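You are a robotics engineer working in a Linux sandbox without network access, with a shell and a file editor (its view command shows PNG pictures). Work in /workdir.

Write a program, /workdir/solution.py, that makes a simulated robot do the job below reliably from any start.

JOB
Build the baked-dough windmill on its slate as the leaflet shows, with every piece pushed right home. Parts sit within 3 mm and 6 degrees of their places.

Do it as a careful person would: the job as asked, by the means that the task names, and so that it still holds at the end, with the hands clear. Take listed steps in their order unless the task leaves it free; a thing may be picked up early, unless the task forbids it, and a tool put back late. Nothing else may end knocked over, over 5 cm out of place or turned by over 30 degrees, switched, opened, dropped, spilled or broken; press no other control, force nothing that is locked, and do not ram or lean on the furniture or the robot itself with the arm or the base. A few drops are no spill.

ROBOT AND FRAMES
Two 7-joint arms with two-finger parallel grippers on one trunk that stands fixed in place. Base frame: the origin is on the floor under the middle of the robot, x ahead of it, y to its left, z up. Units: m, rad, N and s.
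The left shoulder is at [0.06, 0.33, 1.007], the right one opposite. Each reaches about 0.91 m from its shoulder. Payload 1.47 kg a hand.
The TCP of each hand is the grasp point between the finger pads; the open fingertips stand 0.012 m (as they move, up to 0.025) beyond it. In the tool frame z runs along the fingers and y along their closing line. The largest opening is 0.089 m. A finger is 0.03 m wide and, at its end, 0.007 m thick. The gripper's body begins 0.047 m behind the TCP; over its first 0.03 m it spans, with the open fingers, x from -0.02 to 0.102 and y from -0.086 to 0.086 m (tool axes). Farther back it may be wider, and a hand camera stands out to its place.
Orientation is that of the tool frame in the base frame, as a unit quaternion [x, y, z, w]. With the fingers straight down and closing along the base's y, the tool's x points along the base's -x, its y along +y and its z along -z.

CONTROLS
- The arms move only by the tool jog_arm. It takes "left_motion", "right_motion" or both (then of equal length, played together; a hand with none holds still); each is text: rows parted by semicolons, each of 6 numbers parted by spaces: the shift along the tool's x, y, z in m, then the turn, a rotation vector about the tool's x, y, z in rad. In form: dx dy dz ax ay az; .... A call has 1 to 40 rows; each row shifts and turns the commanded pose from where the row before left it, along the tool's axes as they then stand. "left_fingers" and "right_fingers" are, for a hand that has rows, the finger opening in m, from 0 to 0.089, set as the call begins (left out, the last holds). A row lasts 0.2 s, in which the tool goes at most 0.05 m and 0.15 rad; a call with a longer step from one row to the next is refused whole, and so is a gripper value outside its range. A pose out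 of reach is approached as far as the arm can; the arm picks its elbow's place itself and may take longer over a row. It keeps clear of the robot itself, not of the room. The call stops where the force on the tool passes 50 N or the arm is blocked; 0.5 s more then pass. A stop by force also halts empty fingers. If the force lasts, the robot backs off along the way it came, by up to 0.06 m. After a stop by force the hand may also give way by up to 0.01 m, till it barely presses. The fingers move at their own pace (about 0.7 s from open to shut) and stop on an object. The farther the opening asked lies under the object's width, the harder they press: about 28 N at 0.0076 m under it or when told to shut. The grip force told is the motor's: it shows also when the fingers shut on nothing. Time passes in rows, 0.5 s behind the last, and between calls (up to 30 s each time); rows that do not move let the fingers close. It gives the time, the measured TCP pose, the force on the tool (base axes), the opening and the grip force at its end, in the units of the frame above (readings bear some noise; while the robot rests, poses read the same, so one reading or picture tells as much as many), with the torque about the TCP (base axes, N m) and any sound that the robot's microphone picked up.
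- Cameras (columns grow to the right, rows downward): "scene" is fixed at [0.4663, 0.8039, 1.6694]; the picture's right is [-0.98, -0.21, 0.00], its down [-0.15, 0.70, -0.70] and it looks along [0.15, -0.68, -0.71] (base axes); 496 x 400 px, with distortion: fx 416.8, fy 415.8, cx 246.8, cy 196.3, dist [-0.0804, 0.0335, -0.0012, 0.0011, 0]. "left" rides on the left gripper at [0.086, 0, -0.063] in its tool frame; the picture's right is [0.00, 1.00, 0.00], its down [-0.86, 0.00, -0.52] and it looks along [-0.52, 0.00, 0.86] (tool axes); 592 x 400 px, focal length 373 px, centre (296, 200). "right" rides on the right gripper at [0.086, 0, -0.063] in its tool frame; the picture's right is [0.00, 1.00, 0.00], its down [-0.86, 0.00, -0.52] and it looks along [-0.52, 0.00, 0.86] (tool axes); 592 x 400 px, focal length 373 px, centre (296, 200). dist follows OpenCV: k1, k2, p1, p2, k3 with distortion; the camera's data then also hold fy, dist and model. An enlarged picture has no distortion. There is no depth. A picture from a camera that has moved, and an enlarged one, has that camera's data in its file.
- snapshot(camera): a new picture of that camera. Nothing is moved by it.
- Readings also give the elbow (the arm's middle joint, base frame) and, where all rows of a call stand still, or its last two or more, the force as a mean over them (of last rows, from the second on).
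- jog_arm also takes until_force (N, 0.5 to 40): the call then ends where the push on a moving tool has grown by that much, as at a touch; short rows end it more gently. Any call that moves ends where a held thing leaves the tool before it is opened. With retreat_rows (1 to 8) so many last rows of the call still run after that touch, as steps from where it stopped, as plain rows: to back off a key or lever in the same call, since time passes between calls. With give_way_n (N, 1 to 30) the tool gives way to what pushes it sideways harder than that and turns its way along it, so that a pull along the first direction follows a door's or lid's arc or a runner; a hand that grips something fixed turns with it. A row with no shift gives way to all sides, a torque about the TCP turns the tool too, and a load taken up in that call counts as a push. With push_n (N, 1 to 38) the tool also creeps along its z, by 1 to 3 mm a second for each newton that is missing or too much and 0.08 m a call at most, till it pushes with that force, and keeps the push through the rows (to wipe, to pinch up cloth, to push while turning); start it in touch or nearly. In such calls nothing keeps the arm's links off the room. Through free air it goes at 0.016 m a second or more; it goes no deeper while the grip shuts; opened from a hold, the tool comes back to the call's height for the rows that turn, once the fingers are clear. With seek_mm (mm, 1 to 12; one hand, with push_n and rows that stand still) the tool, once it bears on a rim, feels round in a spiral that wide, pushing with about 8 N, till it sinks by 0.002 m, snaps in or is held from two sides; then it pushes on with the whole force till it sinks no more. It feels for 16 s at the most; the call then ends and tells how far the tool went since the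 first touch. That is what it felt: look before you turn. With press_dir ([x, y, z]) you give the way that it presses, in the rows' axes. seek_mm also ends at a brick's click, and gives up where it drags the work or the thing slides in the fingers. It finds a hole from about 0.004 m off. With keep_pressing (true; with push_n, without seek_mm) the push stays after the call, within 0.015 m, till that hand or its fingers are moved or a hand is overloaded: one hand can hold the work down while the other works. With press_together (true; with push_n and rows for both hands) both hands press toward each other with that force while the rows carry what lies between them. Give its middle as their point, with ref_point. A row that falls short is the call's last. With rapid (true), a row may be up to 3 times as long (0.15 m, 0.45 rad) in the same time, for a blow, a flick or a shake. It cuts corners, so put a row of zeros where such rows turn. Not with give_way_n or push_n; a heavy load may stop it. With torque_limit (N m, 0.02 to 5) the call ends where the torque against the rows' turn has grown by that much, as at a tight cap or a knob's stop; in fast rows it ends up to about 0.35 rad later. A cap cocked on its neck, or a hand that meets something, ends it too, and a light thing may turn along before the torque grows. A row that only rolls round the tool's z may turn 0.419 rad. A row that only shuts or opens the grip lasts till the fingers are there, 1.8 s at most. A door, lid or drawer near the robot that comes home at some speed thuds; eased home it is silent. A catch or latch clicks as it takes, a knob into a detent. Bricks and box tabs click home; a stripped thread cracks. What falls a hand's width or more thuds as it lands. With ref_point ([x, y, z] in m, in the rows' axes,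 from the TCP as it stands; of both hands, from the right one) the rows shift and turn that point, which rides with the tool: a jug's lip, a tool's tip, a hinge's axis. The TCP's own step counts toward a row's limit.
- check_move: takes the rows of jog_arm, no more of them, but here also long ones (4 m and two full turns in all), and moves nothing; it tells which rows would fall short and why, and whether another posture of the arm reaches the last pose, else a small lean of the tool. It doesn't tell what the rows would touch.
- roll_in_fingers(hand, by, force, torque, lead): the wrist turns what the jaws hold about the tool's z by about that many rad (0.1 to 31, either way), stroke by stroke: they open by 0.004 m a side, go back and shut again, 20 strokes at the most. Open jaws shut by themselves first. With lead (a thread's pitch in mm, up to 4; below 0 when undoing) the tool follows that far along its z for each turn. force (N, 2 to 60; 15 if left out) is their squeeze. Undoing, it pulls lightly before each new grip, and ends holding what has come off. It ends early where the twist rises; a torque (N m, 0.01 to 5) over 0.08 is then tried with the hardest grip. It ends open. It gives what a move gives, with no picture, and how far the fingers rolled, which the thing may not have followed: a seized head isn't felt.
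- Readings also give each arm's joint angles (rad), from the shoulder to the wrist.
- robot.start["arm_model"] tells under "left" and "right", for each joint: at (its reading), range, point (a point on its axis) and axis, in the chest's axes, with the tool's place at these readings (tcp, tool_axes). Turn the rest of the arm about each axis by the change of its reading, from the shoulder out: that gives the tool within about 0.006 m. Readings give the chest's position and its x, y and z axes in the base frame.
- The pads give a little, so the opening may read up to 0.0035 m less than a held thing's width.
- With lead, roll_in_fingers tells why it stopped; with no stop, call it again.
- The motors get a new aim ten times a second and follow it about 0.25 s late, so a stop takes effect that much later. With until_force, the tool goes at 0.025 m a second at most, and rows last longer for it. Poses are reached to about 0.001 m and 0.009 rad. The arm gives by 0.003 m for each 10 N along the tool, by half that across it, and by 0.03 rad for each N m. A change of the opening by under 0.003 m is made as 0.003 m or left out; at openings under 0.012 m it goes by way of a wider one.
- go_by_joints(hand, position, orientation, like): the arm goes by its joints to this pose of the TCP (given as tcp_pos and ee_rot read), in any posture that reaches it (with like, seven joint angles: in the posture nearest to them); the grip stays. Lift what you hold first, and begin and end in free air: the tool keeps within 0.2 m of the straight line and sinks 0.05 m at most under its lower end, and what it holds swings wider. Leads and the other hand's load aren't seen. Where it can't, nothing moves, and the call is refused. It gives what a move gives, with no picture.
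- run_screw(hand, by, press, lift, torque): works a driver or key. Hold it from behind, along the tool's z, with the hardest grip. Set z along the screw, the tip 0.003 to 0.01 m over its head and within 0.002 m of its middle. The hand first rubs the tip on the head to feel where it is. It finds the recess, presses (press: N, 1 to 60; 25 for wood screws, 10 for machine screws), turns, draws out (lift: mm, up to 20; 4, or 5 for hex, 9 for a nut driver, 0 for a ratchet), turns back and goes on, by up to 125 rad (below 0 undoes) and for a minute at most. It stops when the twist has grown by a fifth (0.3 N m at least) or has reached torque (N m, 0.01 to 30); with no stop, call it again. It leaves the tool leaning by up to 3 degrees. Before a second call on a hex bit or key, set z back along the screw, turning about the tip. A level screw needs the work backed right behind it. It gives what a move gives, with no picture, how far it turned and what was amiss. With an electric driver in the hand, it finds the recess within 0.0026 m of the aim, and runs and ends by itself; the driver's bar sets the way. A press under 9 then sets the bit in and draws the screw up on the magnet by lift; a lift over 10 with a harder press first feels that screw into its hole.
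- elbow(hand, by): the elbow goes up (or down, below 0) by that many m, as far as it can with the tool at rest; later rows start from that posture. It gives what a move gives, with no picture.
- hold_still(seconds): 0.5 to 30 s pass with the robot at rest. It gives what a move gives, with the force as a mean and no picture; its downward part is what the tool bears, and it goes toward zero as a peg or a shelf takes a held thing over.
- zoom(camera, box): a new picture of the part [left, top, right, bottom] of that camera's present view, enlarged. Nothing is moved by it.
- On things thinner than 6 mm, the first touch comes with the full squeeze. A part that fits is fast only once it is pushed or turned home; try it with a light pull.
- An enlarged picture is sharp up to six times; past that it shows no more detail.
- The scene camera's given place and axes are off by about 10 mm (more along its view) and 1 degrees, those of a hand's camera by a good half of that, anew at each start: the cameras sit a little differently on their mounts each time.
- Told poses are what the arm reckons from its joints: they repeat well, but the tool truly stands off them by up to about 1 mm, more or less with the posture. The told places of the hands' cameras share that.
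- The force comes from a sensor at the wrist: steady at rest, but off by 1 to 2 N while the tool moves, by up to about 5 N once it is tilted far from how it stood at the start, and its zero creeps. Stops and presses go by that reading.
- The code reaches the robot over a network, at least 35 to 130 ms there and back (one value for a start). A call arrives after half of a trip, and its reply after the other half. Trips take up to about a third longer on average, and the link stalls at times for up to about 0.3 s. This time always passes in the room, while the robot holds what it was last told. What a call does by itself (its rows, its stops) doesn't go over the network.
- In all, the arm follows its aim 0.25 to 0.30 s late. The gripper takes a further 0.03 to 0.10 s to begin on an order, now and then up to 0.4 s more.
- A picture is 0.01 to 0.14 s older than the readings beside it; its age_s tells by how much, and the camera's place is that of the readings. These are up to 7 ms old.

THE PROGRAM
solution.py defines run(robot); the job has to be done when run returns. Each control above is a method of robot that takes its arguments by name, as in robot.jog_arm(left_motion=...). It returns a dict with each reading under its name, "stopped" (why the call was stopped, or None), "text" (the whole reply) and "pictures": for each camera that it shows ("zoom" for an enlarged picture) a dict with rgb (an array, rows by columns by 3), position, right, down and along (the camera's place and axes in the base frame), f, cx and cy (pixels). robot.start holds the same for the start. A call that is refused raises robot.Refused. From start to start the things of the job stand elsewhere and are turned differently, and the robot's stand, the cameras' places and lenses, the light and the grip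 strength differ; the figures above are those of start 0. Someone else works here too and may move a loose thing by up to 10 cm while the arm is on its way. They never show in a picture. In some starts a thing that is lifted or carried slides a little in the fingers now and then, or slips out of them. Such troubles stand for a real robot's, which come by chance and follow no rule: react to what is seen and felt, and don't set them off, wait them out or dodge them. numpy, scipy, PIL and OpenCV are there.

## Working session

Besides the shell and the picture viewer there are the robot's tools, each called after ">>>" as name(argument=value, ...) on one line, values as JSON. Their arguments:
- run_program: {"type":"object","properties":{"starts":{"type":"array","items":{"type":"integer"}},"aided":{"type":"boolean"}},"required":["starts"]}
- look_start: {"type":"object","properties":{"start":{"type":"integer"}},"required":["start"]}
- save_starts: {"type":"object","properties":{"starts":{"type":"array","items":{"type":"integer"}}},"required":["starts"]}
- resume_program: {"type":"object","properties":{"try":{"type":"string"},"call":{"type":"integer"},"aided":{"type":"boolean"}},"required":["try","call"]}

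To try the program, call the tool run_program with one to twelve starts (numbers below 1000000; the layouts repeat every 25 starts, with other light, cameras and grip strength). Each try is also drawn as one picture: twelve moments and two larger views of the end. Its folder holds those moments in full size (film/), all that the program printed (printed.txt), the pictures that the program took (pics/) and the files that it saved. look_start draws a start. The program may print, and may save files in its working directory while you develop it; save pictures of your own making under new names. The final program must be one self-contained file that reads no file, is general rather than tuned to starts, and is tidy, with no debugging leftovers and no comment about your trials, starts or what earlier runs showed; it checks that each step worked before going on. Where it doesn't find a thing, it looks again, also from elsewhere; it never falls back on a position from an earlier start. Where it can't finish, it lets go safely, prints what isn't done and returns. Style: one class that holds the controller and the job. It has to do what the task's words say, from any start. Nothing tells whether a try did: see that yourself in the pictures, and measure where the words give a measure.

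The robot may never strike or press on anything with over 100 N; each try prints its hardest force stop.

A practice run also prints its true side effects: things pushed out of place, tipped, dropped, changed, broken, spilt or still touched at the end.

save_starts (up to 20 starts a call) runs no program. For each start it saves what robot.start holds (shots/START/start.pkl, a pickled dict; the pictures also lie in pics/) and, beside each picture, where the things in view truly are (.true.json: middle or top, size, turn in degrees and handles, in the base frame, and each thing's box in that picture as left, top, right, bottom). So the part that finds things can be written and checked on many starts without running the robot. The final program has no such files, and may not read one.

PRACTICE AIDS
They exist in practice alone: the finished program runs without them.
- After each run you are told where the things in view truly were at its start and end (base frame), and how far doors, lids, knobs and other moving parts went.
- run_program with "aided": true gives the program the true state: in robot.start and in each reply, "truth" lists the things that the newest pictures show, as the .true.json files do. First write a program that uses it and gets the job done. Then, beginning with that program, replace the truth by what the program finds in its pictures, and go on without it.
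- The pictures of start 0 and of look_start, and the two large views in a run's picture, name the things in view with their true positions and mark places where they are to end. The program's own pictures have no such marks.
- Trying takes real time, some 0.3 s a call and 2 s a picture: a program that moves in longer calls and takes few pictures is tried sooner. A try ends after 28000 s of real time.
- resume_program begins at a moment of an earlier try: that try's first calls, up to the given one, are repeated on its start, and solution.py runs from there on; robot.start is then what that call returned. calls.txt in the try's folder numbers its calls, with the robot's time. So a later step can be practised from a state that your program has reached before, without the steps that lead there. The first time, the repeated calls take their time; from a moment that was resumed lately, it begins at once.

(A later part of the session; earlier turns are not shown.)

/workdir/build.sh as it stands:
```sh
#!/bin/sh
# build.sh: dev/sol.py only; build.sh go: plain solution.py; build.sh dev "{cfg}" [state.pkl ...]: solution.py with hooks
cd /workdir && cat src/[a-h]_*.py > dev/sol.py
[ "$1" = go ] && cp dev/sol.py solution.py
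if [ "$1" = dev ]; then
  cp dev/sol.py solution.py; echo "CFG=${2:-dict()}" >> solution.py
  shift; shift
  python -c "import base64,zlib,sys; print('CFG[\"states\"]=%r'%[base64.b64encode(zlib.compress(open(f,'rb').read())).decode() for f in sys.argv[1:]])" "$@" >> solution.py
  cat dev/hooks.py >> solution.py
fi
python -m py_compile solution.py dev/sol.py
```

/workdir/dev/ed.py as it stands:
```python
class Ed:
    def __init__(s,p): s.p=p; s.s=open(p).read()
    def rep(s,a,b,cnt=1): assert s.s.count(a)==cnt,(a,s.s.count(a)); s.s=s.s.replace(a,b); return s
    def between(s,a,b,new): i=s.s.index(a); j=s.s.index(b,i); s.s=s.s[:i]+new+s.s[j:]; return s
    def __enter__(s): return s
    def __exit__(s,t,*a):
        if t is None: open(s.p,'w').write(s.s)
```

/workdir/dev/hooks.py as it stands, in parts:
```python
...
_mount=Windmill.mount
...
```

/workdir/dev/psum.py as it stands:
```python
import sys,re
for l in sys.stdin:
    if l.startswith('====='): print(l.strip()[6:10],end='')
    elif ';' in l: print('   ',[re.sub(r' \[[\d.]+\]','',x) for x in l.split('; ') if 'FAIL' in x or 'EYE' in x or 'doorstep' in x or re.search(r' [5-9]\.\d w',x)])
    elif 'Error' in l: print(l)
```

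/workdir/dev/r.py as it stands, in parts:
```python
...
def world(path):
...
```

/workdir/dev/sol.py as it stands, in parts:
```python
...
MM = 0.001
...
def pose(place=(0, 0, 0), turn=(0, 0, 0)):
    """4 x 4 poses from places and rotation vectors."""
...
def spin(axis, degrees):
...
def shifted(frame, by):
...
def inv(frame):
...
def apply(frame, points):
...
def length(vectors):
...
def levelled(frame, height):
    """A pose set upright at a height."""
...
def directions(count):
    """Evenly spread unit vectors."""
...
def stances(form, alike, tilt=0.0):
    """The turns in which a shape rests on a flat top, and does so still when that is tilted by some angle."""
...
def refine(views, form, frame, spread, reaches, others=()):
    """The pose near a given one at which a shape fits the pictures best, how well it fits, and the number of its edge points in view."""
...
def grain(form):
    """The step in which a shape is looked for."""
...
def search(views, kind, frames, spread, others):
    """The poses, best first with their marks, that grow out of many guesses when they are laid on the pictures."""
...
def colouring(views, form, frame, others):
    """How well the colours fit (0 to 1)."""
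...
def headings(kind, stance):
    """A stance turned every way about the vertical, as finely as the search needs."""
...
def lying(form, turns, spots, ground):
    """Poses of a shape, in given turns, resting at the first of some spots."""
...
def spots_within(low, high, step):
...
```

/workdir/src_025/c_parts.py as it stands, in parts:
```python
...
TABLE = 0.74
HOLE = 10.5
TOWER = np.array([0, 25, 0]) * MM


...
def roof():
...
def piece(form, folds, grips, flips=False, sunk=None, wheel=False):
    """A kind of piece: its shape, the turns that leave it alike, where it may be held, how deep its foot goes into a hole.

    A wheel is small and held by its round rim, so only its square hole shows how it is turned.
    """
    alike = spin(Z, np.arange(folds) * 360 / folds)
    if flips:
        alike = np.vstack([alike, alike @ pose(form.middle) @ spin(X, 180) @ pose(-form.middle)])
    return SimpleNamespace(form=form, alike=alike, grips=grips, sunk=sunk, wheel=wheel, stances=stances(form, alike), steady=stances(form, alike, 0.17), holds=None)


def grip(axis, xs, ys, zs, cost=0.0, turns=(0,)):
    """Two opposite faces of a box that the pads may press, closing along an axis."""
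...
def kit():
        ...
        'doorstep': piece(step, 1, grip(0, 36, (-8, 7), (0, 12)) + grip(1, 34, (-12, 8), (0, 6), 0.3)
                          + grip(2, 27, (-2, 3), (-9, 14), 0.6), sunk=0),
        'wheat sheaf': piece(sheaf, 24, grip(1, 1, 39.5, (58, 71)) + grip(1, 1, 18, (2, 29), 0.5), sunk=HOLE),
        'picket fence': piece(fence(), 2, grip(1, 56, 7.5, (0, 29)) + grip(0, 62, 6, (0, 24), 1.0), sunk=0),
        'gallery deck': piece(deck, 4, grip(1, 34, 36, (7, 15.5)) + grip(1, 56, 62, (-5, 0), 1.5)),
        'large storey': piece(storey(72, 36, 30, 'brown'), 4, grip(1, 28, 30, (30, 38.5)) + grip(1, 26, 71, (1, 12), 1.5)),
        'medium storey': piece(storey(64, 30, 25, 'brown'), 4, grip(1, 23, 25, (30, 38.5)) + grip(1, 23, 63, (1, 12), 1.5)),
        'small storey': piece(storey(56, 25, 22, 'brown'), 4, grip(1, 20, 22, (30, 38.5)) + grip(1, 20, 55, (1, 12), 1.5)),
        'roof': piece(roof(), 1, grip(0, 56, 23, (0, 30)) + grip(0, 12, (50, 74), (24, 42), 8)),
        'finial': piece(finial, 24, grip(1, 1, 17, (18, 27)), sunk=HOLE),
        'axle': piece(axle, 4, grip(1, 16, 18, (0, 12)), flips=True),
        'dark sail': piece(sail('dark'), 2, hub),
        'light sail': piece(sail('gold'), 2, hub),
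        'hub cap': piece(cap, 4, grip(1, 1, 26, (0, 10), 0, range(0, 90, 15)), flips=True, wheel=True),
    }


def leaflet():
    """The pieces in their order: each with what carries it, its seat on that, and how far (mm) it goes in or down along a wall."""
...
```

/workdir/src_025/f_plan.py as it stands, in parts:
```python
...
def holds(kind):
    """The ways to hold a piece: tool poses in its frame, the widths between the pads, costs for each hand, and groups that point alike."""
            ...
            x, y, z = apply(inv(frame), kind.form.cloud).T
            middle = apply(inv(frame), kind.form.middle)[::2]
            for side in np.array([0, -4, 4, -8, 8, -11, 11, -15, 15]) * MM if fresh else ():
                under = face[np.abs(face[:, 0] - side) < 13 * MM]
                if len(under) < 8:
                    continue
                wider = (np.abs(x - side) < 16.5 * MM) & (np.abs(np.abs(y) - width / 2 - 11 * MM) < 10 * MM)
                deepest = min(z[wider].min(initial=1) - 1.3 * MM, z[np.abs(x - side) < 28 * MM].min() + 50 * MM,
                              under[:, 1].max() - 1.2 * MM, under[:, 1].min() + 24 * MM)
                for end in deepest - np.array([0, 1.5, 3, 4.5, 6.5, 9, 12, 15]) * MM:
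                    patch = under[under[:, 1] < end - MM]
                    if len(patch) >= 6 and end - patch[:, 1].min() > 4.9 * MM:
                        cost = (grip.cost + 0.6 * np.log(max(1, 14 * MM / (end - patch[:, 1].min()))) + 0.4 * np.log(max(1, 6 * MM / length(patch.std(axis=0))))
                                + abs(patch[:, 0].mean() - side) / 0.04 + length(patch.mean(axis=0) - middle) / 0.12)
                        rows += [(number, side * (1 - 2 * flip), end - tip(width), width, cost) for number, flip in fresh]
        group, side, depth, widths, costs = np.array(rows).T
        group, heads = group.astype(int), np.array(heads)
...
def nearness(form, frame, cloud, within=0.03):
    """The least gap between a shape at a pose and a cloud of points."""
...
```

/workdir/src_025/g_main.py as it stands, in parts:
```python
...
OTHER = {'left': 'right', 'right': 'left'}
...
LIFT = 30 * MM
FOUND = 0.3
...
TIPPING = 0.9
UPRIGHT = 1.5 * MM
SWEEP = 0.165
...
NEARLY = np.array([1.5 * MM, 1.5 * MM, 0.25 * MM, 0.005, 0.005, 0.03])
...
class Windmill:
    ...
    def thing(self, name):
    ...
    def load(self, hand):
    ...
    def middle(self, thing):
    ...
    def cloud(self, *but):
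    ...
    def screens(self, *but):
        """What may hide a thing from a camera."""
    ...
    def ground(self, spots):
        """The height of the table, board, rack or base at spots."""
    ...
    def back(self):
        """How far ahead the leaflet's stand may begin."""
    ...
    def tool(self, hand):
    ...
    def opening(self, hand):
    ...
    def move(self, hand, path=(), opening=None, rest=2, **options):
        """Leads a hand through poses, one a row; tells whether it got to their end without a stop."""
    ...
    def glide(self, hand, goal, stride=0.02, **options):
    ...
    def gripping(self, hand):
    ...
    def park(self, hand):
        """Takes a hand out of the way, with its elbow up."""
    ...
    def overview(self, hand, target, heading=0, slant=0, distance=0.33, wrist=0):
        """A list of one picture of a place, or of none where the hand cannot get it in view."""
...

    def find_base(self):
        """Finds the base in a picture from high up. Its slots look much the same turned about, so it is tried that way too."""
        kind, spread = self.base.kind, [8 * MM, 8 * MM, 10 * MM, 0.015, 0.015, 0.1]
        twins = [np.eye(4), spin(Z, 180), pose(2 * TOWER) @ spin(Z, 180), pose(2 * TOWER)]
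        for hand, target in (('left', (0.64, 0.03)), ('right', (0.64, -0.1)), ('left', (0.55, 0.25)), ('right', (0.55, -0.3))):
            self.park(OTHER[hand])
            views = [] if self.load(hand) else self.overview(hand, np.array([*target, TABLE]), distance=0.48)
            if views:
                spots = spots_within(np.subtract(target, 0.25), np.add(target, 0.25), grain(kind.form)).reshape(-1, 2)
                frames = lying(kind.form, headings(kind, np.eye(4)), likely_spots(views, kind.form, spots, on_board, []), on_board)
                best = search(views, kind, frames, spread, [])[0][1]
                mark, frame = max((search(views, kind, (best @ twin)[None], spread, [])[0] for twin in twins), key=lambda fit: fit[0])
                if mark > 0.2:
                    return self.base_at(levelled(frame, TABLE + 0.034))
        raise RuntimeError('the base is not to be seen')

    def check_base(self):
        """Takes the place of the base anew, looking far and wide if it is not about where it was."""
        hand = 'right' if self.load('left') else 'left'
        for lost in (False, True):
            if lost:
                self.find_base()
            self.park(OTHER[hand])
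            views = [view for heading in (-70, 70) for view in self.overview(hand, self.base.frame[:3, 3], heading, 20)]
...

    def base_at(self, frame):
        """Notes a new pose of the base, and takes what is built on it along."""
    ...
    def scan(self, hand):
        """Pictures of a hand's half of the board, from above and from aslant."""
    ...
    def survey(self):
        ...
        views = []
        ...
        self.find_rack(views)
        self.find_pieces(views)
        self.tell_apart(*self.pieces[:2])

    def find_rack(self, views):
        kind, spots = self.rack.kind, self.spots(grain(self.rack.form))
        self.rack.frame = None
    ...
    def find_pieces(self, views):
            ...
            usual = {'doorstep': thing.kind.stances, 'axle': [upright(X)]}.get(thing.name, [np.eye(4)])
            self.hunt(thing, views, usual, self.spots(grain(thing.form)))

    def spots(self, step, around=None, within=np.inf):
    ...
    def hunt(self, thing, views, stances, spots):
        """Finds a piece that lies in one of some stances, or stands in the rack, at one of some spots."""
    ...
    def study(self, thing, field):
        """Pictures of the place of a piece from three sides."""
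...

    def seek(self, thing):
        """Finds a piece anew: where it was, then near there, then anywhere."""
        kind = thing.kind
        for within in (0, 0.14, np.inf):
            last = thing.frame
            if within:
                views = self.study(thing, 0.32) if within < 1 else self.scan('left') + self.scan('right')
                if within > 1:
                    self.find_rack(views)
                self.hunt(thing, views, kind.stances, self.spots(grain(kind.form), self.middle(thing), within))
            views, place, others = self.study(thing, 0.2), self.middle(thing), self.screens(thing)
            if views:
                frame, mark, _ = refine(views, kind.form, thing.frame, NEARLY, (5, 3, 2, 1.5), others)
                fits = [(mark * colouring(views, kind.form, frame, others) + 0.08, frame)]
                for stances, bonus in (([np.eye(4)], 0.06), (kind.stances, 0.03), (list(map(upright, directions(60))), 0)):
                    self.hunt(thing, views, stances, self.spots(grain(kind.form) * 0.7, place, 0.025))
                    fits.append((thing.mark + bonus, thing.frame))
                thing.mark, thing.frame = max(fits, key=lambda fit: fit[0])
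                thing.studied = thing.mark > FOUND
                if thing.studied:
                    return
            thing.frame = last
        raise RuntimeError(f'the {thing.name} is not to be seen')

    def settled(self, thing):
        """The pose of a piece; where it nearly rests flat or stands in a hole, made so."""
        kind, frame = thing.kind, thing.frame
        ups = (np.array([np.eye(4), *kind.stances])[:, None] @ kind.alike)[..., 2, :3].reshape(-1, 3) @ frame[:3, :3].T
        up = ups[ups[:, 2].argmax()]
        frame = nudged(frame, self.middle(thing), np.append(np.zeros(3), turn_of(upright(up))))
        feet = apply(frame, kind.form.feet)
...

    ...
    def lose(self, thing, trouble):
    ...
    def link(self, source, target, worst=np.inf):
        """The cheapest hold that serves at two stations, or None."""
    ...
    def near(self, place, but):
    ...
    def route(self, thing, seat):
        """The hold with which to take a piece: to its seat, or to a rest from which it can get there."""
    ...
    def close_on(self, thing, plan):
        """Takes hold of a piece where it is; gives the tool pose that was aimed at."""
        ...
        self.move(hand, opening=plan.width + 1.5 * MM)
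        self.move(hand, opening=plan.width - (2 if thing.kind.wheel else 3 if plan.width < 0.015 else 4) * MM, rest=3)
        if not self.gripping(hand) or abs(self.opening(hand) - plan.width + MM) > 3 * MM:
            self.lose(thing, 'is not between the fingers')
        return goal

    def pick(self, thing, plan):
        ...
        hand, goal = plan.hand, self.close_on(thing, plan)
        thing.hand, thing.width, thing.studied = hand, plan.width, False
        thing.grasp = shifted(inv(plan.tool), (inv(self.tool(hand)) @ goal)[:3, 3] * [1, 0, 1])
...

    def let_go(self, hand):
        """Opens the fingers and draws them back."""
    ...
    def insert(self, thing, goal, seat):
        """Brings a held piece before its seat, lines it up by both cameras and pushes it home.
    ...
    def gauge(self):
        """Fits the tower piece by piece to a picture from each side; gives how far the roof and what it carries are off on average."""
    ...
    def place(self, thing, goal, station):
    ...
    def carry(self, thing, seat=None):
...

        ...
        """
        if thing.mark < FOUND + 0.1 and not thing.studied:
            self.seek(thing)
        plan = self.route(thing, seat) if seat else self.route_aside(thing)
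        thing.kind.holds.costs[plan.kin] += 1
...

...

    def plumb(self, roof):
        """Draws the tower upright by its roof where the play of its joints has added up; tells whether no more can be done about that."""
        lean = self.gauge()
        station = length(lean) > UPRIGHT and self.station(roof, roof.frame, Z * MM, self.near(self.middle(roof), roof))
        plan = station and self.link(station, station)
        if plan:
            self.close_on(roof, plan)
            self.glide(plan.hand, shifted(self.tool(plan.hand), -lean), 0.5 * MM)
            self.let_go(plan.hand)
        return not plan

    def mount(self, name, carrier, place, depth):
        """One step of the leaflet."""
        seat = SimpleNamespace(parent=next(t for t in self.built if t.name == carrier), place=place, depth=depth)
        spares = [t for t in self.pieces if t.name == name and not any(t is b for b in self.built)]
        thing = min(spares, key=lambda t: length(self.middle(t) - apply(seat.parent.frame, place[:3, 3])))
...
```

```bash
cd /workdir
cat > /tmp/e1.py <<'E'
import sys; sys.path.insert(0,'dev')
from ed import Ed
with Ed('src/g_main.py') as e:
    e.between('    def find_base(self):','    def check_base(self):','''    def find_base(self):
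        """Finds the base in a picture from high up."""
        kind = self.base.kind
        for hand, target in (('left', (0.64, 0.03)), ('right', (0.64, -0.1)), ('left', (0.55, 0.25)), ('right', (0.55, -0.3))):
            self.park(OTHER[hand])
            views = [] if self.load(hand) else self.overview(hand, np.array([*target, TABLE]), distance=0.48)
            if views:
                spots = spots_within(np.subtract(target, 0.22), np.add(target, 0.22), grain(kind.form)).reshape(-1, 1, 2)
                frames = np.float32(pose(np.insert(spots, 2, TABLE + 0.034, axis=2))) @ np.float32(headings(kind, np.eye(4)))
                mark, frame = search(views, kind, frames.reshape(-1, 4, 4), [8 * MM, 8 * MM, 10 * MM, 0.015, 0.015, 0.1], [])[0]
                if mark > FOUND:
                    return self.base_at(levelled(frame, TABLE + 0.034))
        raise RuntimeError('the base is not to be seen')

''')
    e.rep('''            self.hunt(thing, views, usual, self.spots(grain(thing.form)))
''','''            spots = self.spots(grain(thing.form))
            self.hunt(thing, views, usual, spots[self.ground(spots) < self.base.frame[2, 3]])
''')
    e.rep('''        self.move(hand, opening=plan.width - (2 if thing.kind.wheel else 3 if plan.width < 0.015 else 4) * MM, rest=3)
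        if not self.gripping(hand) or abs(self.opening(hand) - plan.width + MM) > 3 * MM:
            self.lose(thing, 'is not between the fingers')
        return goal
''','''        for thing.width in (plan.width, plan.width - 3 * MM):
            self.move(hand, opening=thing.width - (2 if thing.kind.wheel else 3 if plan.width < 0.015 else 4) * MM, rest=3)
            if self.gripping(hand):
                break
        if not self.gripping(hand) or abs(self.opening(hand) - thing.width + MM) > 3 * MM:
            self.lose(thing, 'is not between the fingers')
        return goal
''')
    e.rep("thing.hand, thing.width, thing.studied = hand, plan.width, False","thing.hand, thing.studied = hand, False")
    e.between('    def plumb(self, roof):','    def mount(self','''    def plumb(self, roof):
        """Draws the tower upright by its roof where the play of its joints has added up; tells whether no more can be done about that.

        A hold on the fantail would turn the roof if it went sideways, so that serves only against a marked lean along the tail.
        """
        lean, tail = self.gauge(), roof.frame[:3, 1]
        station = length(lean) > UPRIGHT and self.station(roof, roof.frame, Z * MM, self.near(self.middle(roof), roof))
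        plan = station and self.link(station, station, np.inf if abs(lean @ tail) > 2 * UPRIGHT else LAST_RESORT)
        if plan:
            self.close_on(roof, plan)
            self.glide(plan.hand, shifted(self.tool(plan.hand), -lean if plan.cost < LAST_RESORT else -(lean @ tail) * tail), 0.5 * MM)
            self.let_go(plan.hand)
        return not plan

''')
    e.rep('UPRIGHT = 1.5 * MM','UPRIGHT = 1.2 * MM')
with Ed('src/c_parts.py') as e:
    e.rep("(24, 42), 8))","(24, 42), LAST_RESORT))")
    e.rep("HOLE = 10.5\n","HOLE = 10.5\nLAST_RESORT = 8\n")
    e.rep('''    return SimpleNamespace(form=form, alike=alike, grips=grips, sunk=sunk, wheel=wheel, stances=stances(form, alike), steady=stances(form, alike, 0.17), holds=None)
''','''    every = stances(form, alike)
    steady = stances(form, alike, 0.17) + [stance for stance in every if folds == 24 and abs(stance[2, 2]) < 0.5]
    return SimpleNamespace(form=form, alike=alike, grips=grips, sunk=sunk, wheel=wheel, stances=every, steady=steady, holds=None)
''')
with Ed('src/f_plan.py') as e:
    e.rep("under[:, 1].max() - 1.2 * MM, under[:, 1].min() + 24 * MM)","under[:, 1].min() + np.clip(np.ptp(under[:, 1]) - 1.2 * MM, 7.5 * MM, 24 * MM))")
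E
python /tmp/e1.py && ./build.sh && cat > dev/w6.py <<'E'
# offline drop test: python dev/w6.py RUNDIR N [names]
from r import *
d=sys.argv[1]; N=int(sys.argv[2]); names=sys.argv[3:]; rng=np.random.default_rng(1); done=set()
for f in sorted(glob.glob(d+'/s*_mount.pkl')):
    w,V,s=world(f); name,carrier,place,depth=leaflet()[len(w.built)-1]
    if name in done or (names and not any(n in name for n in names)): continue
    done.add(name)
    seat=SimpleNamespace(parent=next(b for b in w.built if b.name==carrier),place=place,depth=depth*MM)
    t=next(t for t in w.pieces if t.name==name and not any(t is b for b in w.built)); k=t.kind; t0=time.process_time(); out=[]; src=w.middle(t)[:2]; dst=apply(seat.parent.frame,place[:3,3])[:2]
    others=w.cloud(t,w.board,w.rack,w.base); edges=w.cloud(t)
    for st in k.stances:
        res=''
        for i in range(N):
            for _ in range(500):
                p=src+(dst-src)*rng.uniform()+rng.normal(size=2)*0.04
                fr=np.float64(lying(k.form,(spin(Z,rng.uniform(0,360))@st)[None],p[None],w.ground)[0]); feet=apply(fr,k.form.feet); low=feet[feet[:,2]<feet[:,2].min()+MM]
                if p[0]<w.back()-0.02 and np.ptp(w.ground(np.vstack([low[:,:2],p])))<1e-4 and abs(low[0,2]-w.ground(p))<2*MM and nearness(k.form,shifted(fr,Z*2*MM),edges)>MM: break
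            t.frame=fr; r='x'
            for n in range(1,5):
                try: plan=w.route(t,seat)
                except RuntimeError:
                    src_st=w.station(t,t.frame,Z*LIFT,w.near(w.middle(t),t)); r=('o' if w.link(src_st,src_st) else '.') if n==1 else 'X'; break
                if plan.target.seat is seat: r=str(n); break
                t.frame=plan.goal
            res+=r
        out.append(f"{'%+.1f%+.1f%+.1f'%tuple(st[2,:3])}{'*' if any(np.allclose(st,x) for x in k.steady) else ''}:{res}")
    print(name,len(holds(k).tools),' '.join(out).replace('+0.0','0').replace('-0.0','0').replace('1.0','1'),f'{time.process_time()-t0:.0f}s',flush=True)
E
(python dev/w6.py runs/025_start141 4 wall sack step sheaf fence > /tmp/d1.txt 2>&1 &) ; timeout 560 python dev/w6.py runs/025_start141 4 deck storey roof finial axle sail cap; cat /tmp/d1.txt
```

```text
gallery deck 142 +100:1111 +0.7+0.70:1111 00+1*:1111 00-1*:.... 2s
large storey 1646 +10-0.1*:2111 +0.7+0.7-0.1*:2211 +0.50-0.9:2222 +0.5+0.5-0.8:2222 00+1*:1111 00-1*:2222 12s
medium storey 1606 +10-0.1*:1111 +0.7+0.7-0.1*:1111 +0.50-0.8:2222 +0.5+0.5-0.7:2222 00+1*:1111 00-1*:2222 10s
small storey 1544 +10-0.1*:11.1 +0.7+0.7-0.1*:2112 +0.60-0.8*:2222 +0.5+0.5-0.7:2222 00+1*:1111 00-1*:2222 16s
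roof 4140 +100:.... +1-0.30*:.... +0.80-0.6:3333 +0.7+0.70:2222 +0.6+0.6-0.6:323. +0.60-0.8:3333 0+10*:2222 00+1*:1111 00-1*:3333 -0.60-0.8:3333 -0.6+0.6-0.6:3333 -0.7+0.70:3222 -0.8-0.1-0.6:o3o3 -1-0.30*:.... -100:.... 83s
finial 336 +100*:2... 00+1*:111. 00-1:2o2. 32s
axle 617 +100*:1111 00+1:1111 5s
dark sail 916 +100:xx11 +0.2-10:.... 00+1*:1111 00-1*:xxxx 76s
light sail 908 +100:111x +0.2-10:.... 00+1*:1111 00-1*:xxxx 78s
two-window wall 3206 +100:o111 0+10*:1211 00+1:1111 00-1:222o 5s
door wall 3206 +100:1o11 0+10*:.211 00+1:1111 00-1:o222 7s
one-window wall 3206 +100:o111 +0.50+0.9:1111 0+10*:2.32 00+1:1111 00-1:ooo3 9s
flour sack 814 +100*:2223 00+1*:1111 00-1*:3333 53s
doorstep 7740 +100*:3233 +0.90+0.4*:2222 +0.8+0.2+0.6:2222 0+10*:2232 0+0.7+0.7*:2222 0+0.6-0.8*:3333 00+1*:1111 00-1*:33oo 0-0.9+0.5:.213 0-10*:2322 -0.8+0.2+0.6:2222 -0.90+0.4*:2222 -100*:2222 157s
wheat sheaf 933 +10+0.2*:1111 00+1*:1111 00-1*:2222 15s
picket fence 2980 +100:1111 +0.90-0.5:2o2o +0.80-0.6:oooo 0+10*:2222 00+1:1111 00-1:2222 9s
```

```bash
cd /workdir && for d in runs/0{19,20,21,22,23,24,25}_start*; do awk -v d=$(basename $d) '/picked/{p=$2; n=$1} /left the tool/{s=$0; t=$2; c=$1} /slipped out/{ if(s!=""){ match(s,/row [0-9]+/); r=substr(s,RSTART,RLENGTH); match(s,/\[[^]]*\]/); print d, $(NF-3),$(NF-2), "calls", c-n, "dt", t-p, r, substr(s,RSTART,RLENGTH); s=""} }' $d/log.txt; done
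```

```text
022_start103 small storey calls 1 dt 9 row 39 [ 704.2 -184.7  907.4]
022_start103 small storey calls 1 dt 4 row 13 [ 648.2 -228.5  877.1]
022_start103 dark sail calls 32 dt 75 row 7 [820.7 311.2 815.1]
024_start125 door wall calls 21 dt 45 row 7 [572.1 223.8 844.9]
024_start125 one-window wall calls 1 dt 2 row 5 [676.4 279.2 956.9]
024_start125 dark sail calls 1 dt 3 row 5 [820.4 211.6 942.3]
024_start130 one-window wall calls 1 dt 6 row 28 [686.3  20.3 931.4]
024_start130 picket fence calls 1 dt 3 row 13 [590.7  41.7 834.1]
024_start130 small storey calls 1 dt 2 row 7 [ 495.2 -279.   915. ]
024_start131 picket fence calls 1 dt 2 row 4 [527.9 250.  889.9]
024_start131 the roof calls 1 dt 2 row 5 [ 478.7 -166.3  914.6]
024_start131 the roof calls 17 dt 51 row 7 [ 462.  -196.5  817.3]
024_start131 the roof calls 1 dt 2 row 9 [ 500.1 -176.5  939.3]
025_start146 the finial calls 1 dt 2 row 8 [569.7  93.  959.5]
025_start148 large storey calls 1 dt 2 row 4 [ 611.8 -329.4  904.3]
025_start148 small storey calls 1 dt 6 row 26 [ 615.5 -168.4  921.1]
```

```bash
cd /workdir && cat > /tmp/e2.py <<'E'
import sys; sys.path.insert(0,'dev')
from ed import Ed
with Ed('src/c_parts.py') as e:
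    e.rep("grip(0, 56, 23, (0, 30)) + grip(0, 12,","grip(0, 56, 23, (0, 30)) + grip(2, 18, 18, (0, 48), 2)\n                      + grip(0, 12,")
with Ed('dev/w6.py') as e:
    e.rep("            res+=r\n","            res+=r\n            if r in '.oXx' and 'V' in os.environ: print(r,(apply(inv(w.base.frame),apply(fr,k.form.middle))*1000).round(),fr[:3,2].round(1))\n")
    e.rep("from r import *","from r import *\nimport os")
E
python /tmp/e2.py && ./build.sh && (V=1 python dev/w6.py runs/025_start141 12 finial > /tmp/d1.txt 2>&1 &) ; V=1 timeout 560 python dev/w6.py runs/025_start141 3 roof; cat /tmp/d1.txt
```

```text
o [ 103. -118.    3.] [-0.5  0.2 -0.8]
x [ 188. -177.    2.] [-0. -0. -1.]
roof 6758 +100:333 +1-0.30*:333 +0.80-0.6:333 +0.7+0.70:222 +0.6+0.6-0.6:333 +0.60-0.8:o33 0+10*:222 00+1*:111 00-1*:x33 -0.60-0.8:333 -0.6+0.6-0.6:233 -0.7+0.70:332 -0.8-0.1-0.6:333 -1-0.30*:333 -100:333 92s
. [-143.   30.  -14.] [-0.9  0.3  0. ]
. [ -4. -53.   8.] [ 0.2 -1.   0. ]
. [-61.  51.   8.] [-0.4 -0.9  0. ]
. [13. 17.  8.] [ 0.2 -1.   0. ]
. [-59.  33.   8.] [-0.8  0.6  0. ]
. [-65.  46.  18.] [0. 0. 1.]
o [-168.  -34.   -4.] [-0. -0. -1.]
. [-53.  24.  18.] [-0.  0. -1.]
. [-56.  -2.  18.] [ 0.  0. -1.]
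o [-167.  -16.   -4.] [ 0.  0. -1.]
. [-65.   4.  18.] [-0. -0. -1.]
. [11. 26. 18.] [-0. -0. -1.]
o [-105.  -58.   18.] [ 0. -0. -1.]
o [-186.   76.   -4.] [-0.  0. -1.]
finial 336 +100*:.2222..2.11. 00+1*:11111111.111 00-1:o.2.o.2.2o2o 86s
```

```bash
cd /workdir && cat > /tmp/e3.py <<'E'
import sys; sys.path.insert(0,'dev')
from ed import Ed
with Ed('src/g_main.py') as e:
    e.between('    def seek(self, thing):','    def settled(','''    def seek(self, thing):
        """Finds a piece anew: where it was, then near there, then anywhere but where a close look has not shown it."""
        kind, last, empty = thing.kind, thing.frame, [(0, 0)]
        for within in (0, 0.14, np.inf, np.inf):
            if within:
                views = self.study(thing, 0.32) if within < 1 else self.scan('left') + self.scan('right')
                if within > 1:
                    self.find_rack(views)
                spots = self.spots(grain(kind.form), self.middle(thing), within)
                self.hunt(thing, views, kind.stances, spots[KDTree(empty).query(spots)[0] > 0.015])
            views, place, others = self.study(thing, 0.2), self.middle(thing), self.screens(thing)
            if views:
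                frame, mark, _ = refine(views, kind.form, thing.frame, NEARLY, (5, 3, 2, 1.5), others)
                fits = [(mark * colouring(views, kind.form, frame, others) + 0.08, frame)]
                for stances, bonus in (([np.eye(4)], 0.06), (kind.stances, 0.03), (list(map(upright, directions(60))), 0)):
                    self.hunt(thing, views, stances, self.spots(grain(kind.form) * 0.7, place, 0.025))
                    fits.append((thing.mark + bonus, thing.frame))
                thing.mark, thing.frame = max(fits, key=lambda fit: fit[0])
                thing.studied = thing.mark > FOUND
                if thing.studied:
                    return
                empty.append(place[:2])
            thing.frame = last
        raise RuntimeError(f'the {thing.name} is not to be seen')

    def make_sure_of(self, thing):
        if thing.mark < FOUND + 0.1 and not thing.studied:
            self.seek(thing)

''')
    e.rep('''        if thing.mark < FOUND + 0.1 and not thing.studied:
            self.seek(thing)
        plan =''','''        self.make_sure_of(thing)
        plan =''')
    e.rep('''        self.find_pieces(views)
        self.tell_apart''','''        self.find_pieces(views)
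        for thing in self.pieces:
            with suppress(RuntimeError):
                self.make_sure_of(thing)
        self.tell_apart''')
E
python /tmp/e3.py && ./build.sh && cat > dev/w7.py <<'E'
from r import *
for f in sys.argv[1:]:
    w,V,s=world(f); w.find_pieces(V); T=s['truth']
    print(f,[(t.name[:5],round(t.mark,2),(w.middle(t)*1000).round().tolist()) for t in w.pieces if t.mark<0.45])
E
python dev/w7.py runs/025_start139/s0039_survey.pkl; grep -n "thing.width\|\.width" src/g_main.py | head -20; (timeout 500 python dev/p1.py 100 114 120 | python dev/psum.py) 2>&1 | tail -12 | cut -c1-400
```

```text
runs/025_start139/s0039_survey.pkl [('one-w', np.float64(0.43), [675.0, 366.0, 788.0]), ('one-w', np.float64(0.32), [727.0, 366.0, 787.0]), ('picke', np.float64(0.44), [675.0, 256.0, 778.0])]
447:                axes, squash = self.tool(thing.hand)[:3, :3].T, min(1, self.opening(thing.hand) / thing.width)
530:        tool, form = station.frames[turn] @ grips.tools[hold], gripper(*openings(grips.widths[hold]))
562:                    best = SimpleNamespace(cost=cost, hand=HANDS[side], tool=grips.tools[hold], width=grips.widths[hold],
641:        hand, wide = plan.hand, openings(plan.width)[0] * MM
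653:        self.move(hand, opening=plan.width + 1.5 * MM)
654:        for thing.width in (plan.width, plan.width - 3 * MM):
655:            self.move(hand, opening=thing.width - (2 if thing.kind.wheel else 3 if plan.width < 0.015 else 4) * MM, rest=3)
658:        if not self.gripping(hand) or abs(self.opening(hand) - thing.width + MM) > 3 * MM:
674:        self.move(hand, opening=openings(thing.width)[0] * MM if thing else self.opening(hand) + PLAY * MM, rest=3)
100     ['doorstep: l-REST 2.5 w36 | r 2.7 w36 ']
114     ['doorstep: r 4.5 w36 ']
120     ['doorstep: l-REST 1.0 w20 | r-REST 2.1 w20 | l 1.9 w36 cpu 9']
```

```bash
cd /workdir && ./build.sh dev "dict(cut=0)" && rm -rf src_026 && cp -r src src_026
```

```text
(no output)
```

>>> run_program(starts=[164,170,171,152,157,159,165,174], aided=true)

```text
start 164: the program ran to its end; ended at 1636 s after 679 calls; force stops 0; side effects: none; picture: runs/026_start164/film.png
truly, at the start (base frame, m): windmill base middle [0.76, 0.02, 0.763], turned -90.0 degrees; door wall middle [0.572, 0.365, 0.787], turned -90.0 degrees; two-window wall middle [0.624, 0.365, 0.787], turned -90.0 degrees; one-window wall middle [0.676, 0.365, 0.787], turned -90.0 degrees; picket fence middle [0.624, 0.255, 0.778], turned -90.0 degrees; little flour sack middle [0.575, 0.148, 0.773], turned -90.0 degrees; one-window wall middle [0.728, 0.365, 0.787], turned -90.0 degrees; picket fence middle [0.676, 0.255, 0.778], turned -90.0 degrees; little flour sack middle [0.552, 0.083, 0.773], turned 111.0 degrees; doorstep middle [0.501, 0.133, 0.75], turned 91.0 degrees; wheat sheaf middle [0.695, 0.185, 0.788], turned -173.0 degrees; gallery deck middle [0.7, -0.2, 0.765], turned -90.0 degrees; large tower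 storey middle [0.72, -0.335, 0.772], turned -90.0 degrees; medium tower storey middle [0.576, -0.345, 0.772], turned -132.0 degrees; small tower storey middle [0.575, -0.252, 0.772], turned -90.0 degrees; dark windmill roof middle [0.575, -0.139, 0.776], turned 0.0 degrees
truly, at the end (base frame, m): windmill base middle [0.76, 0.02, 0.763], turned -90.0 degrees; door wall middle [0.749, 0.021, 0.795], turned -90.0 degrees; two-window wall middle [0.822, 0.02, 0.795], turned 90.0 degrees; one-window wall middle [0.785, -0.016, 0.795], turned 0.0 degrees; picket fence middle [0.691, -0.052, 0.786], turned 90.0 degrees; little flour sack middle [0.758, -0.069, 0.785], turned -82.0 degrees; picket fence middle [0.691, 0.092, 0.786], turned -90.0 degrees; little flour sack middle [0.819, -0.069, 0.785], turned 27.0 degrees; doorstep middle [0.733, 0.021, 0.776], turned -90.0 degrees; wheat sheaf middle [0.79, 0.11, 0.8], turned -172.0 degrees; gallery deck middle [0.786, 0.021, 0.831], turned -90.0 degrees; large tower storey middle [0.785, 0.021, 0.854], turned 0.0 degrees; medium tower storey middle [0.786, 0.021, 0.884], turned -180.0 degrees; small tower storey middle [0.786, 0.02, 0.914], turned -180.0 degrees; dark windmill roof middle [0.813, 0.02, 0.948], turned -89.0 degrees; finial middle [0.786, 0.02, 0.976], turned -41.0 degrees
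Trying again: the gallery deck slipped out.

start 170: the program ran to its end; ended at 1737 s after 744 calls; force stops 0; side effects: none; picture: runs/026_start170/film.png
truly, at the start (base frame, m): windmill base middle [0.61, 0.12, 0.763], turned -90.0 degrees; door wall middle [0.422, 0.465, 0.787], turned -90.0 degrees; two-window wall middle [0.474, 0.465, 0.787], turned -90.0 degrees; one-window wall middle [0.526, 0.465, 0.787], turned -90.0 degrees; picket fence middle [0.474, 0.355, 0.778], turned -90.0 degrees; little flour sack middle [0.458, 0.098, 0.773], turned -79.0 degrees; one-window wall middle [0.578, 0.465, 0.787], turned -90.0 degrees; picket fence middle [0.526, 0.355, 0.778], turned -90.0 degrees; little flour sack middle [0.45, 0.259, 0.773], turned -113.0 degrees; doorstep middle [0.359, 0.228, 0.757], turned 161.0 degrees; wheat sheaf middle [0.578, 0.328, 0.792], turned -90.0 degrees; gallery deck middle [0.567, -0.118, 0.765], turned 87.0 degrees; large tower storey middle [0.57, -0.235, 0.772], turned -90.0 degrees; medium tower storey middle [0.455, -0.245, 0.772], turned -90.0 degrees; small tower storey middle [0.413, -0.164, 0.772], turned -72.0 degrees; dark windmill roof middle [0.425, -0.039, 0.776], turned 0.0 degrees
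truly, at the end (base frame, m): windmill base middle [0.61, 0.12, 0.763], turned -90.0 degrees; door wall middle [0.599, 0.12, 0.795], turned 90.0 degrees; two-window wall middle [0.672, 0.12, 0.795], turned 90.0 degrees; one-window wall middle [0.635, 0.084, 0.795], turned 179.0 degrees; picket fence middle [0.541, 0.048, 0.786], turned 90.0 degrees; little flour sack middle [0.669, 0.03, 0.785], turned -123.0 degrees; one-window wall middle [0.635, 0.156, 0.795], turned 180.0 degrees; picket fence middle [0.541, 0.192, 0.786], turned 90.0 degrees; little flour sack middle [0.608, 0.029, 0.785], turned 132.0 degrees; doorstep middle [0.583, 0.12, 0.776], turned -90.0 degrees; wheat sheaf middle [0.64, 0.21, 0.8], turned -109.0 degrees; gallery deck middle [0.636, 0.12, 0.831], turned 90.0 degrees; large tower storey middle [0.637, 0.12, 0.854], turned -179.0 degrees; medium tower storey middle [0.636, 0.12, 0.884], turned 1.0 degrees; small tower storey middle [0.635, 0.12, 0.914], turned 1.0 degrees; dark windmill roof middle [0.661, 0.121, 0.948], turned -89.0 degrees

start 171: the program ran to its end; ended at 1957 s after 781 calls; force stops 0; side effects: none; picture: runs/026_start171/film.png
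truly, at the start (base frame, m): windmill base middle [0.56, -0.08, 0.763], turned -90.0 degrees; door wall middle [0.372, 0.265, 0.787], turned -90.0 degrees; two-window wall middle [0.424, 0.265, 0.787], turned -90.0 degrees; one-window wall middle [0.476, 0.265, 0.787], turned -90.0 degrees; picket fence middle [0.424, 0.155, 0.778], turned -90.0 degrees; little flour sack middle [0.363, 0.009, 0.773], turned -139.0 degrees; one-window wall middle [0.528, 0.265, 0.787], turned -90.0 degrees; picket fence middle [0.476, 0.155, 0.778], turned -90.0 degrees; little flour sack middle [0.347, -0.105, 0.773], turned -97.0 degrees; doorstep middle [0.32, 0.222, 0.758], turned 154.0 degrees; wheat sheaf middle [0.338, 0.106, 0.788], turned 120.0 degrees; gallery deck middle [0.5, -0.3, 0.765], turned -90.0 degrees; large tower storey middle [0.496, -0.462, 0.772], turned -112.0 degrees; medium tower storey middle [0.405, -0.445, 0.772], turned -90.0 degrees; small tower storey middle [0.375, -0.352, 0.772], turned -90.0 degrees; dark windmill roof middle [0.375, -0.239, 0.776], turned 0.0 degrees
truly, at the end (base frame, m): windmill base middle [0.56, -0.08, 0.763], turned -90.0 degrees; door wall middle [0.549, -0.08, 0.795], turned 90.0 degrees; two-window wall middle [0.621, -0.08, 0.795], turned 90.0 degrees; one-window wall middle [0.585, -0.116, 0.795], turned 0.0 degrees; picket fence middle [0.49, -0.151, 0.786], turned -90.0 degrees; little flour sack middle [0.559, -0.17, 0.785], turned 160.0 degrees; one-window wall middle [0.586, -0.043, 0.795], turned 0.0 degrees; picket fence middle [0.49, -0.008, 0.786], turned -89.0 degrees; little flour sack middle [0.618, -0.17, 0.785], turned -79.0 degrees; doorstep middle [0.533, -0.08, 0.776], turned -90.0 degrees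; wheat sheaf middle [0.591, 0.01, 0.8], turned 96.0 degrees; gallery deck middle [0.586, -0.079, 0.831], turned -91.0 degrees; large tower storey middle [0.586, -0.079, 0.854], turned 0.0 degrees; medium tower storey middle [0.586, -0.079, 0.884], turned 0.0 degrees; small tower storey middle [0.585, -0.079, 0.914], turned 0.0 degrees; dark windmill roof middle [0.611, -0.079, 0.948], turned -89.0 degrees
Trying again: the flour sack is not between the fingers.
Trying again: the large storey slipped out.
Trying again: the light sail slipped out.

start 152: the program ran to its end; ended at 1620 s after 656 calls; force stops 0; side effects: none; picture: runs/026_start152/film.png
truly, at the start (base frame, m): windmill base middle [0.61, 0.02, 0.763], turned -90.0 degrees; door wall middle [0.422, 0.365, 0.787], turned -90.0 degrees; two-window wall middle [0.474, 0.365, 0.787], turned -90.0 degrees; one-window wall middle [0.526, 0.365, 0.787], turned -90.0 degrees; picket fence middle [0.474, 0.255, 0.778], turned -90.0 degrees; little flour sack middle [0.399, 0.155, 0.773], turned 44.0 degrees; one-window wall middle [0.578, 0.365, 0.787], turned -90.0 degrees; picket fence middle [0.526, 0.255, 0.778], turned -90.0 degrees; little flour sack middle [0.475, 0.077, 0.773], turned -135.0 degrees; doorstep middle [0.355, 0.197, 0.75], turned 111.0 degrees; wheat sheaf middle [0.578, 0.228, 0.792], turned -90.0 degrees; gallery deck middle [0.55, -0.2, 0.765], turned -90.0 degrees; large tower storey middle [0.57, -0.335, 0.772], turned -90.0 degrees; medium tower storey middle [0.413, -0.336, 0.772], turned -23.0 degrees; small tower storey middle [0.425, -0.252, 0.772], turned -90.0 degrees; dark windmill roof middle [0.419, -0.148, 0.776], turned -132.0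 degrees
truly, at the end (base frame, m): windmill base middle [0.61, 0.02, 0.763], turned -90.0 degrees; door wall middle [0.599, 0.02, 0.795], turned 90.0 degrees; two-window wall middle [0.671, 0.02, 0.795], turned 90.0 degrees; one-window wall middle [0.636, -0.016, 0.795], turned -180.0 degrees; picket fence middle [0.54, -0.052, 0.786], turned -90.0 degrees; little flour sack middle [0.608, -0.069, 0.785], turned 37.0 degrees; picket fence middle [0.541, 0.092, 0.786], turned -90.0 degrees; little flour sack middle [0.668, -0.069, 0.785], turned -120.0 degrees; doorstep middle [0.583, 0.02, 0.776], turned -90.0 degrees; wheat sheaf middle [0.641, 0.11, 0.8], turned -97.0 degrees; gallery deck middle [0.635, 0.02, 0.831], turned -90.0 degrees; large tower storey middle [0.635, 0.02, 0.854], turned -90.0 degrees; medium tower storey middle [0.635, 0.02, 0.884], turned -90.0 degrees; small tower storey middle [0.635, 0.02, 0.914], turned 180.0 degrees; dark windmill roof middle [0.662, 0.02, 0.948], turned -90.0 degrees; finial middle [0.636, 0.021, 0.976], turned -120.0 degrees
Trying again: the tower does not show well.
Trying again: the tower does not show well.
Trying again: the tower does not show well.

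start 157: the program ran to its end; ended at 1882 s after 754 calls; force stops 0; side effects: none; picture: runs/026_start157/film.png
truly, at the start (base frame, m): windmill base middle [0.683, 0.057, 0.763], turned 91.0 degrees; door wall middle [0.472, 0.365, 0.787], turned -90.0 degrees; two-window wall middle [0.524, 0.365, 0.787], turned -90.0 degrees; one-window wall middle [0.576, 0.365, 0.787], turned -90.0 degrees; picket fence middle [0.524, 0.255, 0.778], turned -90.0 degrees; little flour sack middle [0.448, 0.169, 0.773], turned 5.0 degrees; one-window wall middle [0.628, 0.365, 0.787], turned -90.0 degrees; picket fence middle [0.576, 0.255, 0.778], turned -90.0 degrees; little flour sack middle [0.524, 0.059, 0.773], turned 111.0 degrees; doorstep middle [0.404, 0.367, 0.75], turned 79.0 degrees; wheat sheaf middle [0.531, 0.184, 0.788], turned -113.0 degrees; gallery deck middle [0.618, -0.219, 0.765], turned 179.0 degrees; large tower storey middle [0.63, -0.36, 0.772], turned 70.0 degrees; medium tower storey middle [0.459, -0.354, 0.772], turned 44.0 degrees; small tower storey middle [0.475, -0.252, 0.772], turned -90.0 degrees; dark windmill roof middle [0.47, -0.151, 0.776], turned -45.0 degrees
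truly, at the end (base frame, m): windmill base middle [0.632, 0.025, 0.763], turned -93.0 degrees; door wall middle [0.621, 0.026, 0.795], turned 87.0 degrees; two-window wall middle [0.694, 0.022, 0.795], turned -93.0 degrees; one-window wall middle [0.655, -0.012, 0.795], turned 177.0 degrees; picket fence middle [0.559, -0.043, 0.786], turned -93.0 degrees; little flour sack middle [0.626, -0.064, 0.785], turned -2.0 degrees; one-window wall middle [0.66, 0.06, 0.795], turned 177.0 degrees; picket fence middle [0.566, 0.101, 0.786], turned -93.0 degrees; little flour sack middle [0.686, -0.067, 0.785], turned 119.0 degrees; doorstep middle [0.605, 0.027, 0.776], turned -93.0 degrees; wheat sheaf middle [0.667, 0.114, 0.8], turned -172.0 degrees; gallery deck middle [0.657, 0.025, 0.831], turned 87.0 degrees; large tower storey middle [0.658, 0.025, 0.854], turned -3.0 degrees; medium tower storey middle [0.658, 0.024, 0.884], turned -3.0 degrees; small tower storey middle [0.658, 0.024, 0.914], turned -3.0 degrees; dark windmill roof middle [0.684, 0.023, 0.948], turned -93.0 degrees
Trying again: the wheat sheaf does not show where it was.

start 159: the program ran to its end; ended at 1758 s after 717 calls; force stops 0; side effects: none; picture: runs/026_start159/film.png
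truly, at the start (base frame, m): windmill base middle [0.61, 0.07, 0.763], turned -90.0 degrees; door wall middle [0.422, 0.415, 0.787], turned -90.0 degrees; two-window wall middle [0.474, 0.415, 0.787], turned -90.0 degrees; one-window wall middle [0.526, 0.415, 0.787], turned -90.0 degrees; picket fence middle [0.474, 0.305, 0.778], turned -90.0 degrees; little flour sack middle [0.398, 0.185, 0.773], turned 16.0 degrees; one-window wall middle [0.578, 0.415, 0.787], turned -90.0 degrees; picket fence middle [0.526, 0.305, 0.778], turned -90.0 degrees; little flour sack middle [0.455, 0.139, 0.773], turned -58.0 degrees; doorstep middle [0.364, 0.237, 0.755], turned -136.0 degrees; wheat sheaf middle [0.578, 0.278, 0.792], turned -90.0 degrees; gallery deck middle [0.55, -0.15, 0.765], turned -90.0 degrees; large tower storey middle [0.558, -0.302, 0.772], turned 148.0 degrees; medium tower storey middle [0.395, -0.275, 0.772], turned 178.0 degrees; small tower storey middle [0.4, -0.19, 0.772], turned 175.0 degrees; dark windmill roof middle [0.425, -0.089, 0.776], turned 0.0 degrees
truly, at the end (base frame, m): windmill base middle [0.61, 0.07, 0.763], turned -90.0 degrees; door wall middle [0.599, 0.07, 0.795], turned 90.0 degrees; picket fence middle [0.54, -0.001, 0.786], turned -90.0 degrees; little flour sack middle [0.609, -0.019, 0.785], turned 1.0 degrees; one-window wall middle [0.636, 0.107, 0.795], turned -180.0 degrees; picket fence middle [0.541, 0.142, 0.786], turned -90.0 degrees; little flour sack middle [0.668, -0.019, 0.785], turned -45.0 degrees; wheat sheaf middle [0.64, 0.161, 0.8], turned -91.0 degrees; gallery deck middle [0.636, 0.069, 0.831], turned -90.0 degrees; large tower storey middle [0.636, 0.069, 0.854], turned 90.0 degrees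; medium tower storey middle [0.636, 0.07, 0.884], turned 90.0 degrees; small tower storey middle [0.636, 0.07, 0.914], turned -90.0 degrees; dark windmill roof middle [0.662, 0.071, 0.948], turned -89.0 degrees; finial middle [0.635, 0.07, 0.976], turned -169.0 degrees; square axle middle [0.601, 0.07, 0.944], turned -179.0 degrees; dark sail cross-arm middle [0.59, 0.07, 0.944], turned 90.0 degrees
Trying again: the one-window wall slipped out.
Trying again: the gallery deck slipped out.
Trying again: the light sail slipped out.
Stopped: mounting the light sail did not work. Not mounted: light sail, hub cap.

start 165: the program ran to its end; ended at 1558 s after 646 calls; force stops 0; side effects: none; picture: runs/026_start165/film.png
truly, at the start (base frame, m): windmill base middle [0.66, -0.08, 0.763], turned -90.0 degrees; door wall middle [0.472, 0.265, 0.787], turned -90.0 degrees; two-window wall middle [0.524, 0.265, 0.787], turned -90.0 degrees; one-window wall middle [0.576, 0.265, 0.787], turned -90.0 degrees; picket fence middle [0.524, 0.155, 0.778], turned -90.0 degrees; little flour sack middle [0.509, 0.06, 0.773], turned 30.0 degrees; one-window wall middle [0.628, 0.265, 0.787], turned -90.0 degrees; picket fence middle [0.576, 0.155, 0.778], turned -90.0 degrees; little flour sack middle [0.45, 0.016, 0.773], turned 134.0 degrees; doorstep middle [0.443, 0.379, 0.749], turned -169.0 degrees; wheat sheaf middle [0.628, 0.128, 0.792], turned -90.0 degrees; gallery deck middle [0.6, -0.3, 0.765], turned -90.0 degrees; large tower storey middle [0.62, -0.435, 0.772], turned -90.0 degrees; medium tower storey middle [0.513, -0.454, 0.772], turned -91.0 degrees; small tower storey middle [0.475, -0.352, 0.772], turned -90.0 degrees;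 dark windmill roof middle [0.455, -0.246, 0.776], turned 114.0 degrees
truly, at the end (base frame, m): windmill base middle [0.66, -0.08, 0.763], turned -90.0 degrees; door wall middle [0.649, -0.08, 0.795], turned 90.0 degrees; two-window wall middle [0.722, -0.08, 0.795], turned -90.0 degrees; one-window wall middle [0.686, -0.116, 0.795], turned 0.0 degrees; picket fence middle [0.591, -0.151, 0.786], turned -90.0 degrees; little flour sack middle [0.718, -0.17, 0.785], turned 56.0 degrees; picket fence middle [0.591, -0.008, 0.786], turned -90.0 degrees; little flour sack middle [0.659, -0.17, 0.785], turned 140.0 degrees; doorstep middle [0.633, -0.08, 0.776], turned -90.0 degrees; wheat sheaf middle [0.69, 0.01, 0.8], turned -97.0 degrees; gallery deck middle [0.685, -0.079, 0.831], turned -90.0 degrees; large tower storey middle [0.686, -0.08, 0.854], turned -90.0 degrees; medium tower storey middle [0.685, -0.079, 0.884], turned 180.0 degrees; small tower storey middle [0.686, -0.079, 0.914], turned 180.0 degrees; dark windmill roof middle [0.712, -0.079, 0.948], turned -90.0 degrees; finial middle [0.686, -0.079, 0.976], turned -139.0 degrees

start 174: the program ran to its end; ended at 1215 s after 457 calls; force stops 0; side effects: none; picture: runs/026_start174/film.png
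truly, at the start (base frame, m): windmill base middle [0.71, -0.03, 0.763], turned -90.0 degrees; door wall middle [0.522, 0.315, 0.787], turned -90.0 degrees; two-window wall middle [0.574, 0.315, 0.787], turned -90.0 degrees; one-window wall middle [0.626, 0.315, 0.787], turned -90.0 degrees; picket fence middle [0.574, 0.205, 0.778], turned -90.0 degrees; little flour sack middle [0.56, 0.066, 0.773], turned 34.0 degrees; one-window wall middle [0.678, 0.315, 0.787], turned -90.0 degrees; picket fence middle [0.626, 0.205, 0.778], turned -90.0 degrees; little flour sack middle [0.495, 0.036, 0.773], turned -158.0 degrees; doorstep middle [0.452, 0.117, 0.749], turned -71.0 degrees; wheat sheaf middle [0.678, 0.178, 0.792], turned -90.0 degrees; gallery deck middle [0.65, -0.25, 0.765], turned -90.0 degrees; large tower storey middle [0.67, -0.385, 0.772], turned -90.0 degrees; medium tower storey middle [0.555, -0.395, 0.772], turned -90.0 degrees; small tower storey middle [0.494, -0.3, 0.772], turned 143.0 degrees; dark windmill roof middle [0.525, -0.189, 0.776], turned 0.0 degrees
truly, at the end (base frame, m): windmill base middle [0.71, -0.03, 0.763], turned -90.0 degrees; door wall middle [0.699, -0.03, 0.795], turned 90.0 degrees; two-window wall middle [0.771, -0.029, 0.795], turned -90.0 degrees; one-window wall middle [0.735, -0.066, 0.795], turned -180.0 degrees; picket fence middle [0.628, 0.111, 0.768], turned 105.0 degrees; little flour sack middle [0.769, -0.119, 0.785], turned 62.0 degrees; one-window wall middle [0.735, 0.006, 0.795], turned 0.0 degrees; picket fence middle [0.641, 0.042, 0.786], turned -90.0 degrees; little flour sack middle [0.709, -0.119, 0.785], turned -152.0 degrees; doorstep middle [0.683, -0.03, 0.776], turned -90.0 degrees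; wheat sheaf middle [0.74, 0.061, 0.8], turned -91.0 degrees; gallery deck middle [0.65, -0.25, 0.765], turned -90.0 degrees; large tower storey middle [0.67, -0.385, 0.772], turned -90.0 degrees; medium tower storey middle [0.555, -0.395, 0.772], turned -90.0 degrees; small tower storey middle [0.494, -0.3, 0.772], turned 143.0 degrees; dark windmill roof middle [0.525, -0.189, 0.776], turned 0.0 degrees
Trying again: the doorstep is not between the fingers.
Trying again: the wheat sheaf does not sit right.
Trying again: the picket fence slipped out.
Trying again: the picket fence offers no hold that takes it to its seat.
Trying again: the picket fence offers no hold that takes it to its seat.
Trying again: the picket fence offers no hold that takes it to its seat.
Trying again: the picket fence offers no hold that takes it to its seat.
Trying again: the picket fence offers no hold that takes it to its seat.
Trying again: the picket fence offers no hold that takes it to its seat.
Trying again: the picket fence offers no hold that takes it to its seat.
Trying again: the picket fence offers no hold that takes it to its seat.
Trying again: the picket fence offers no hold that takes it to its seat.
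Stopped: mounting the picket fence did not work. Not mounted: picket fence, gallery deck, large storey, medium storey, small storey, roof, finial, axle, dark sail, light sail, hub cap.
```

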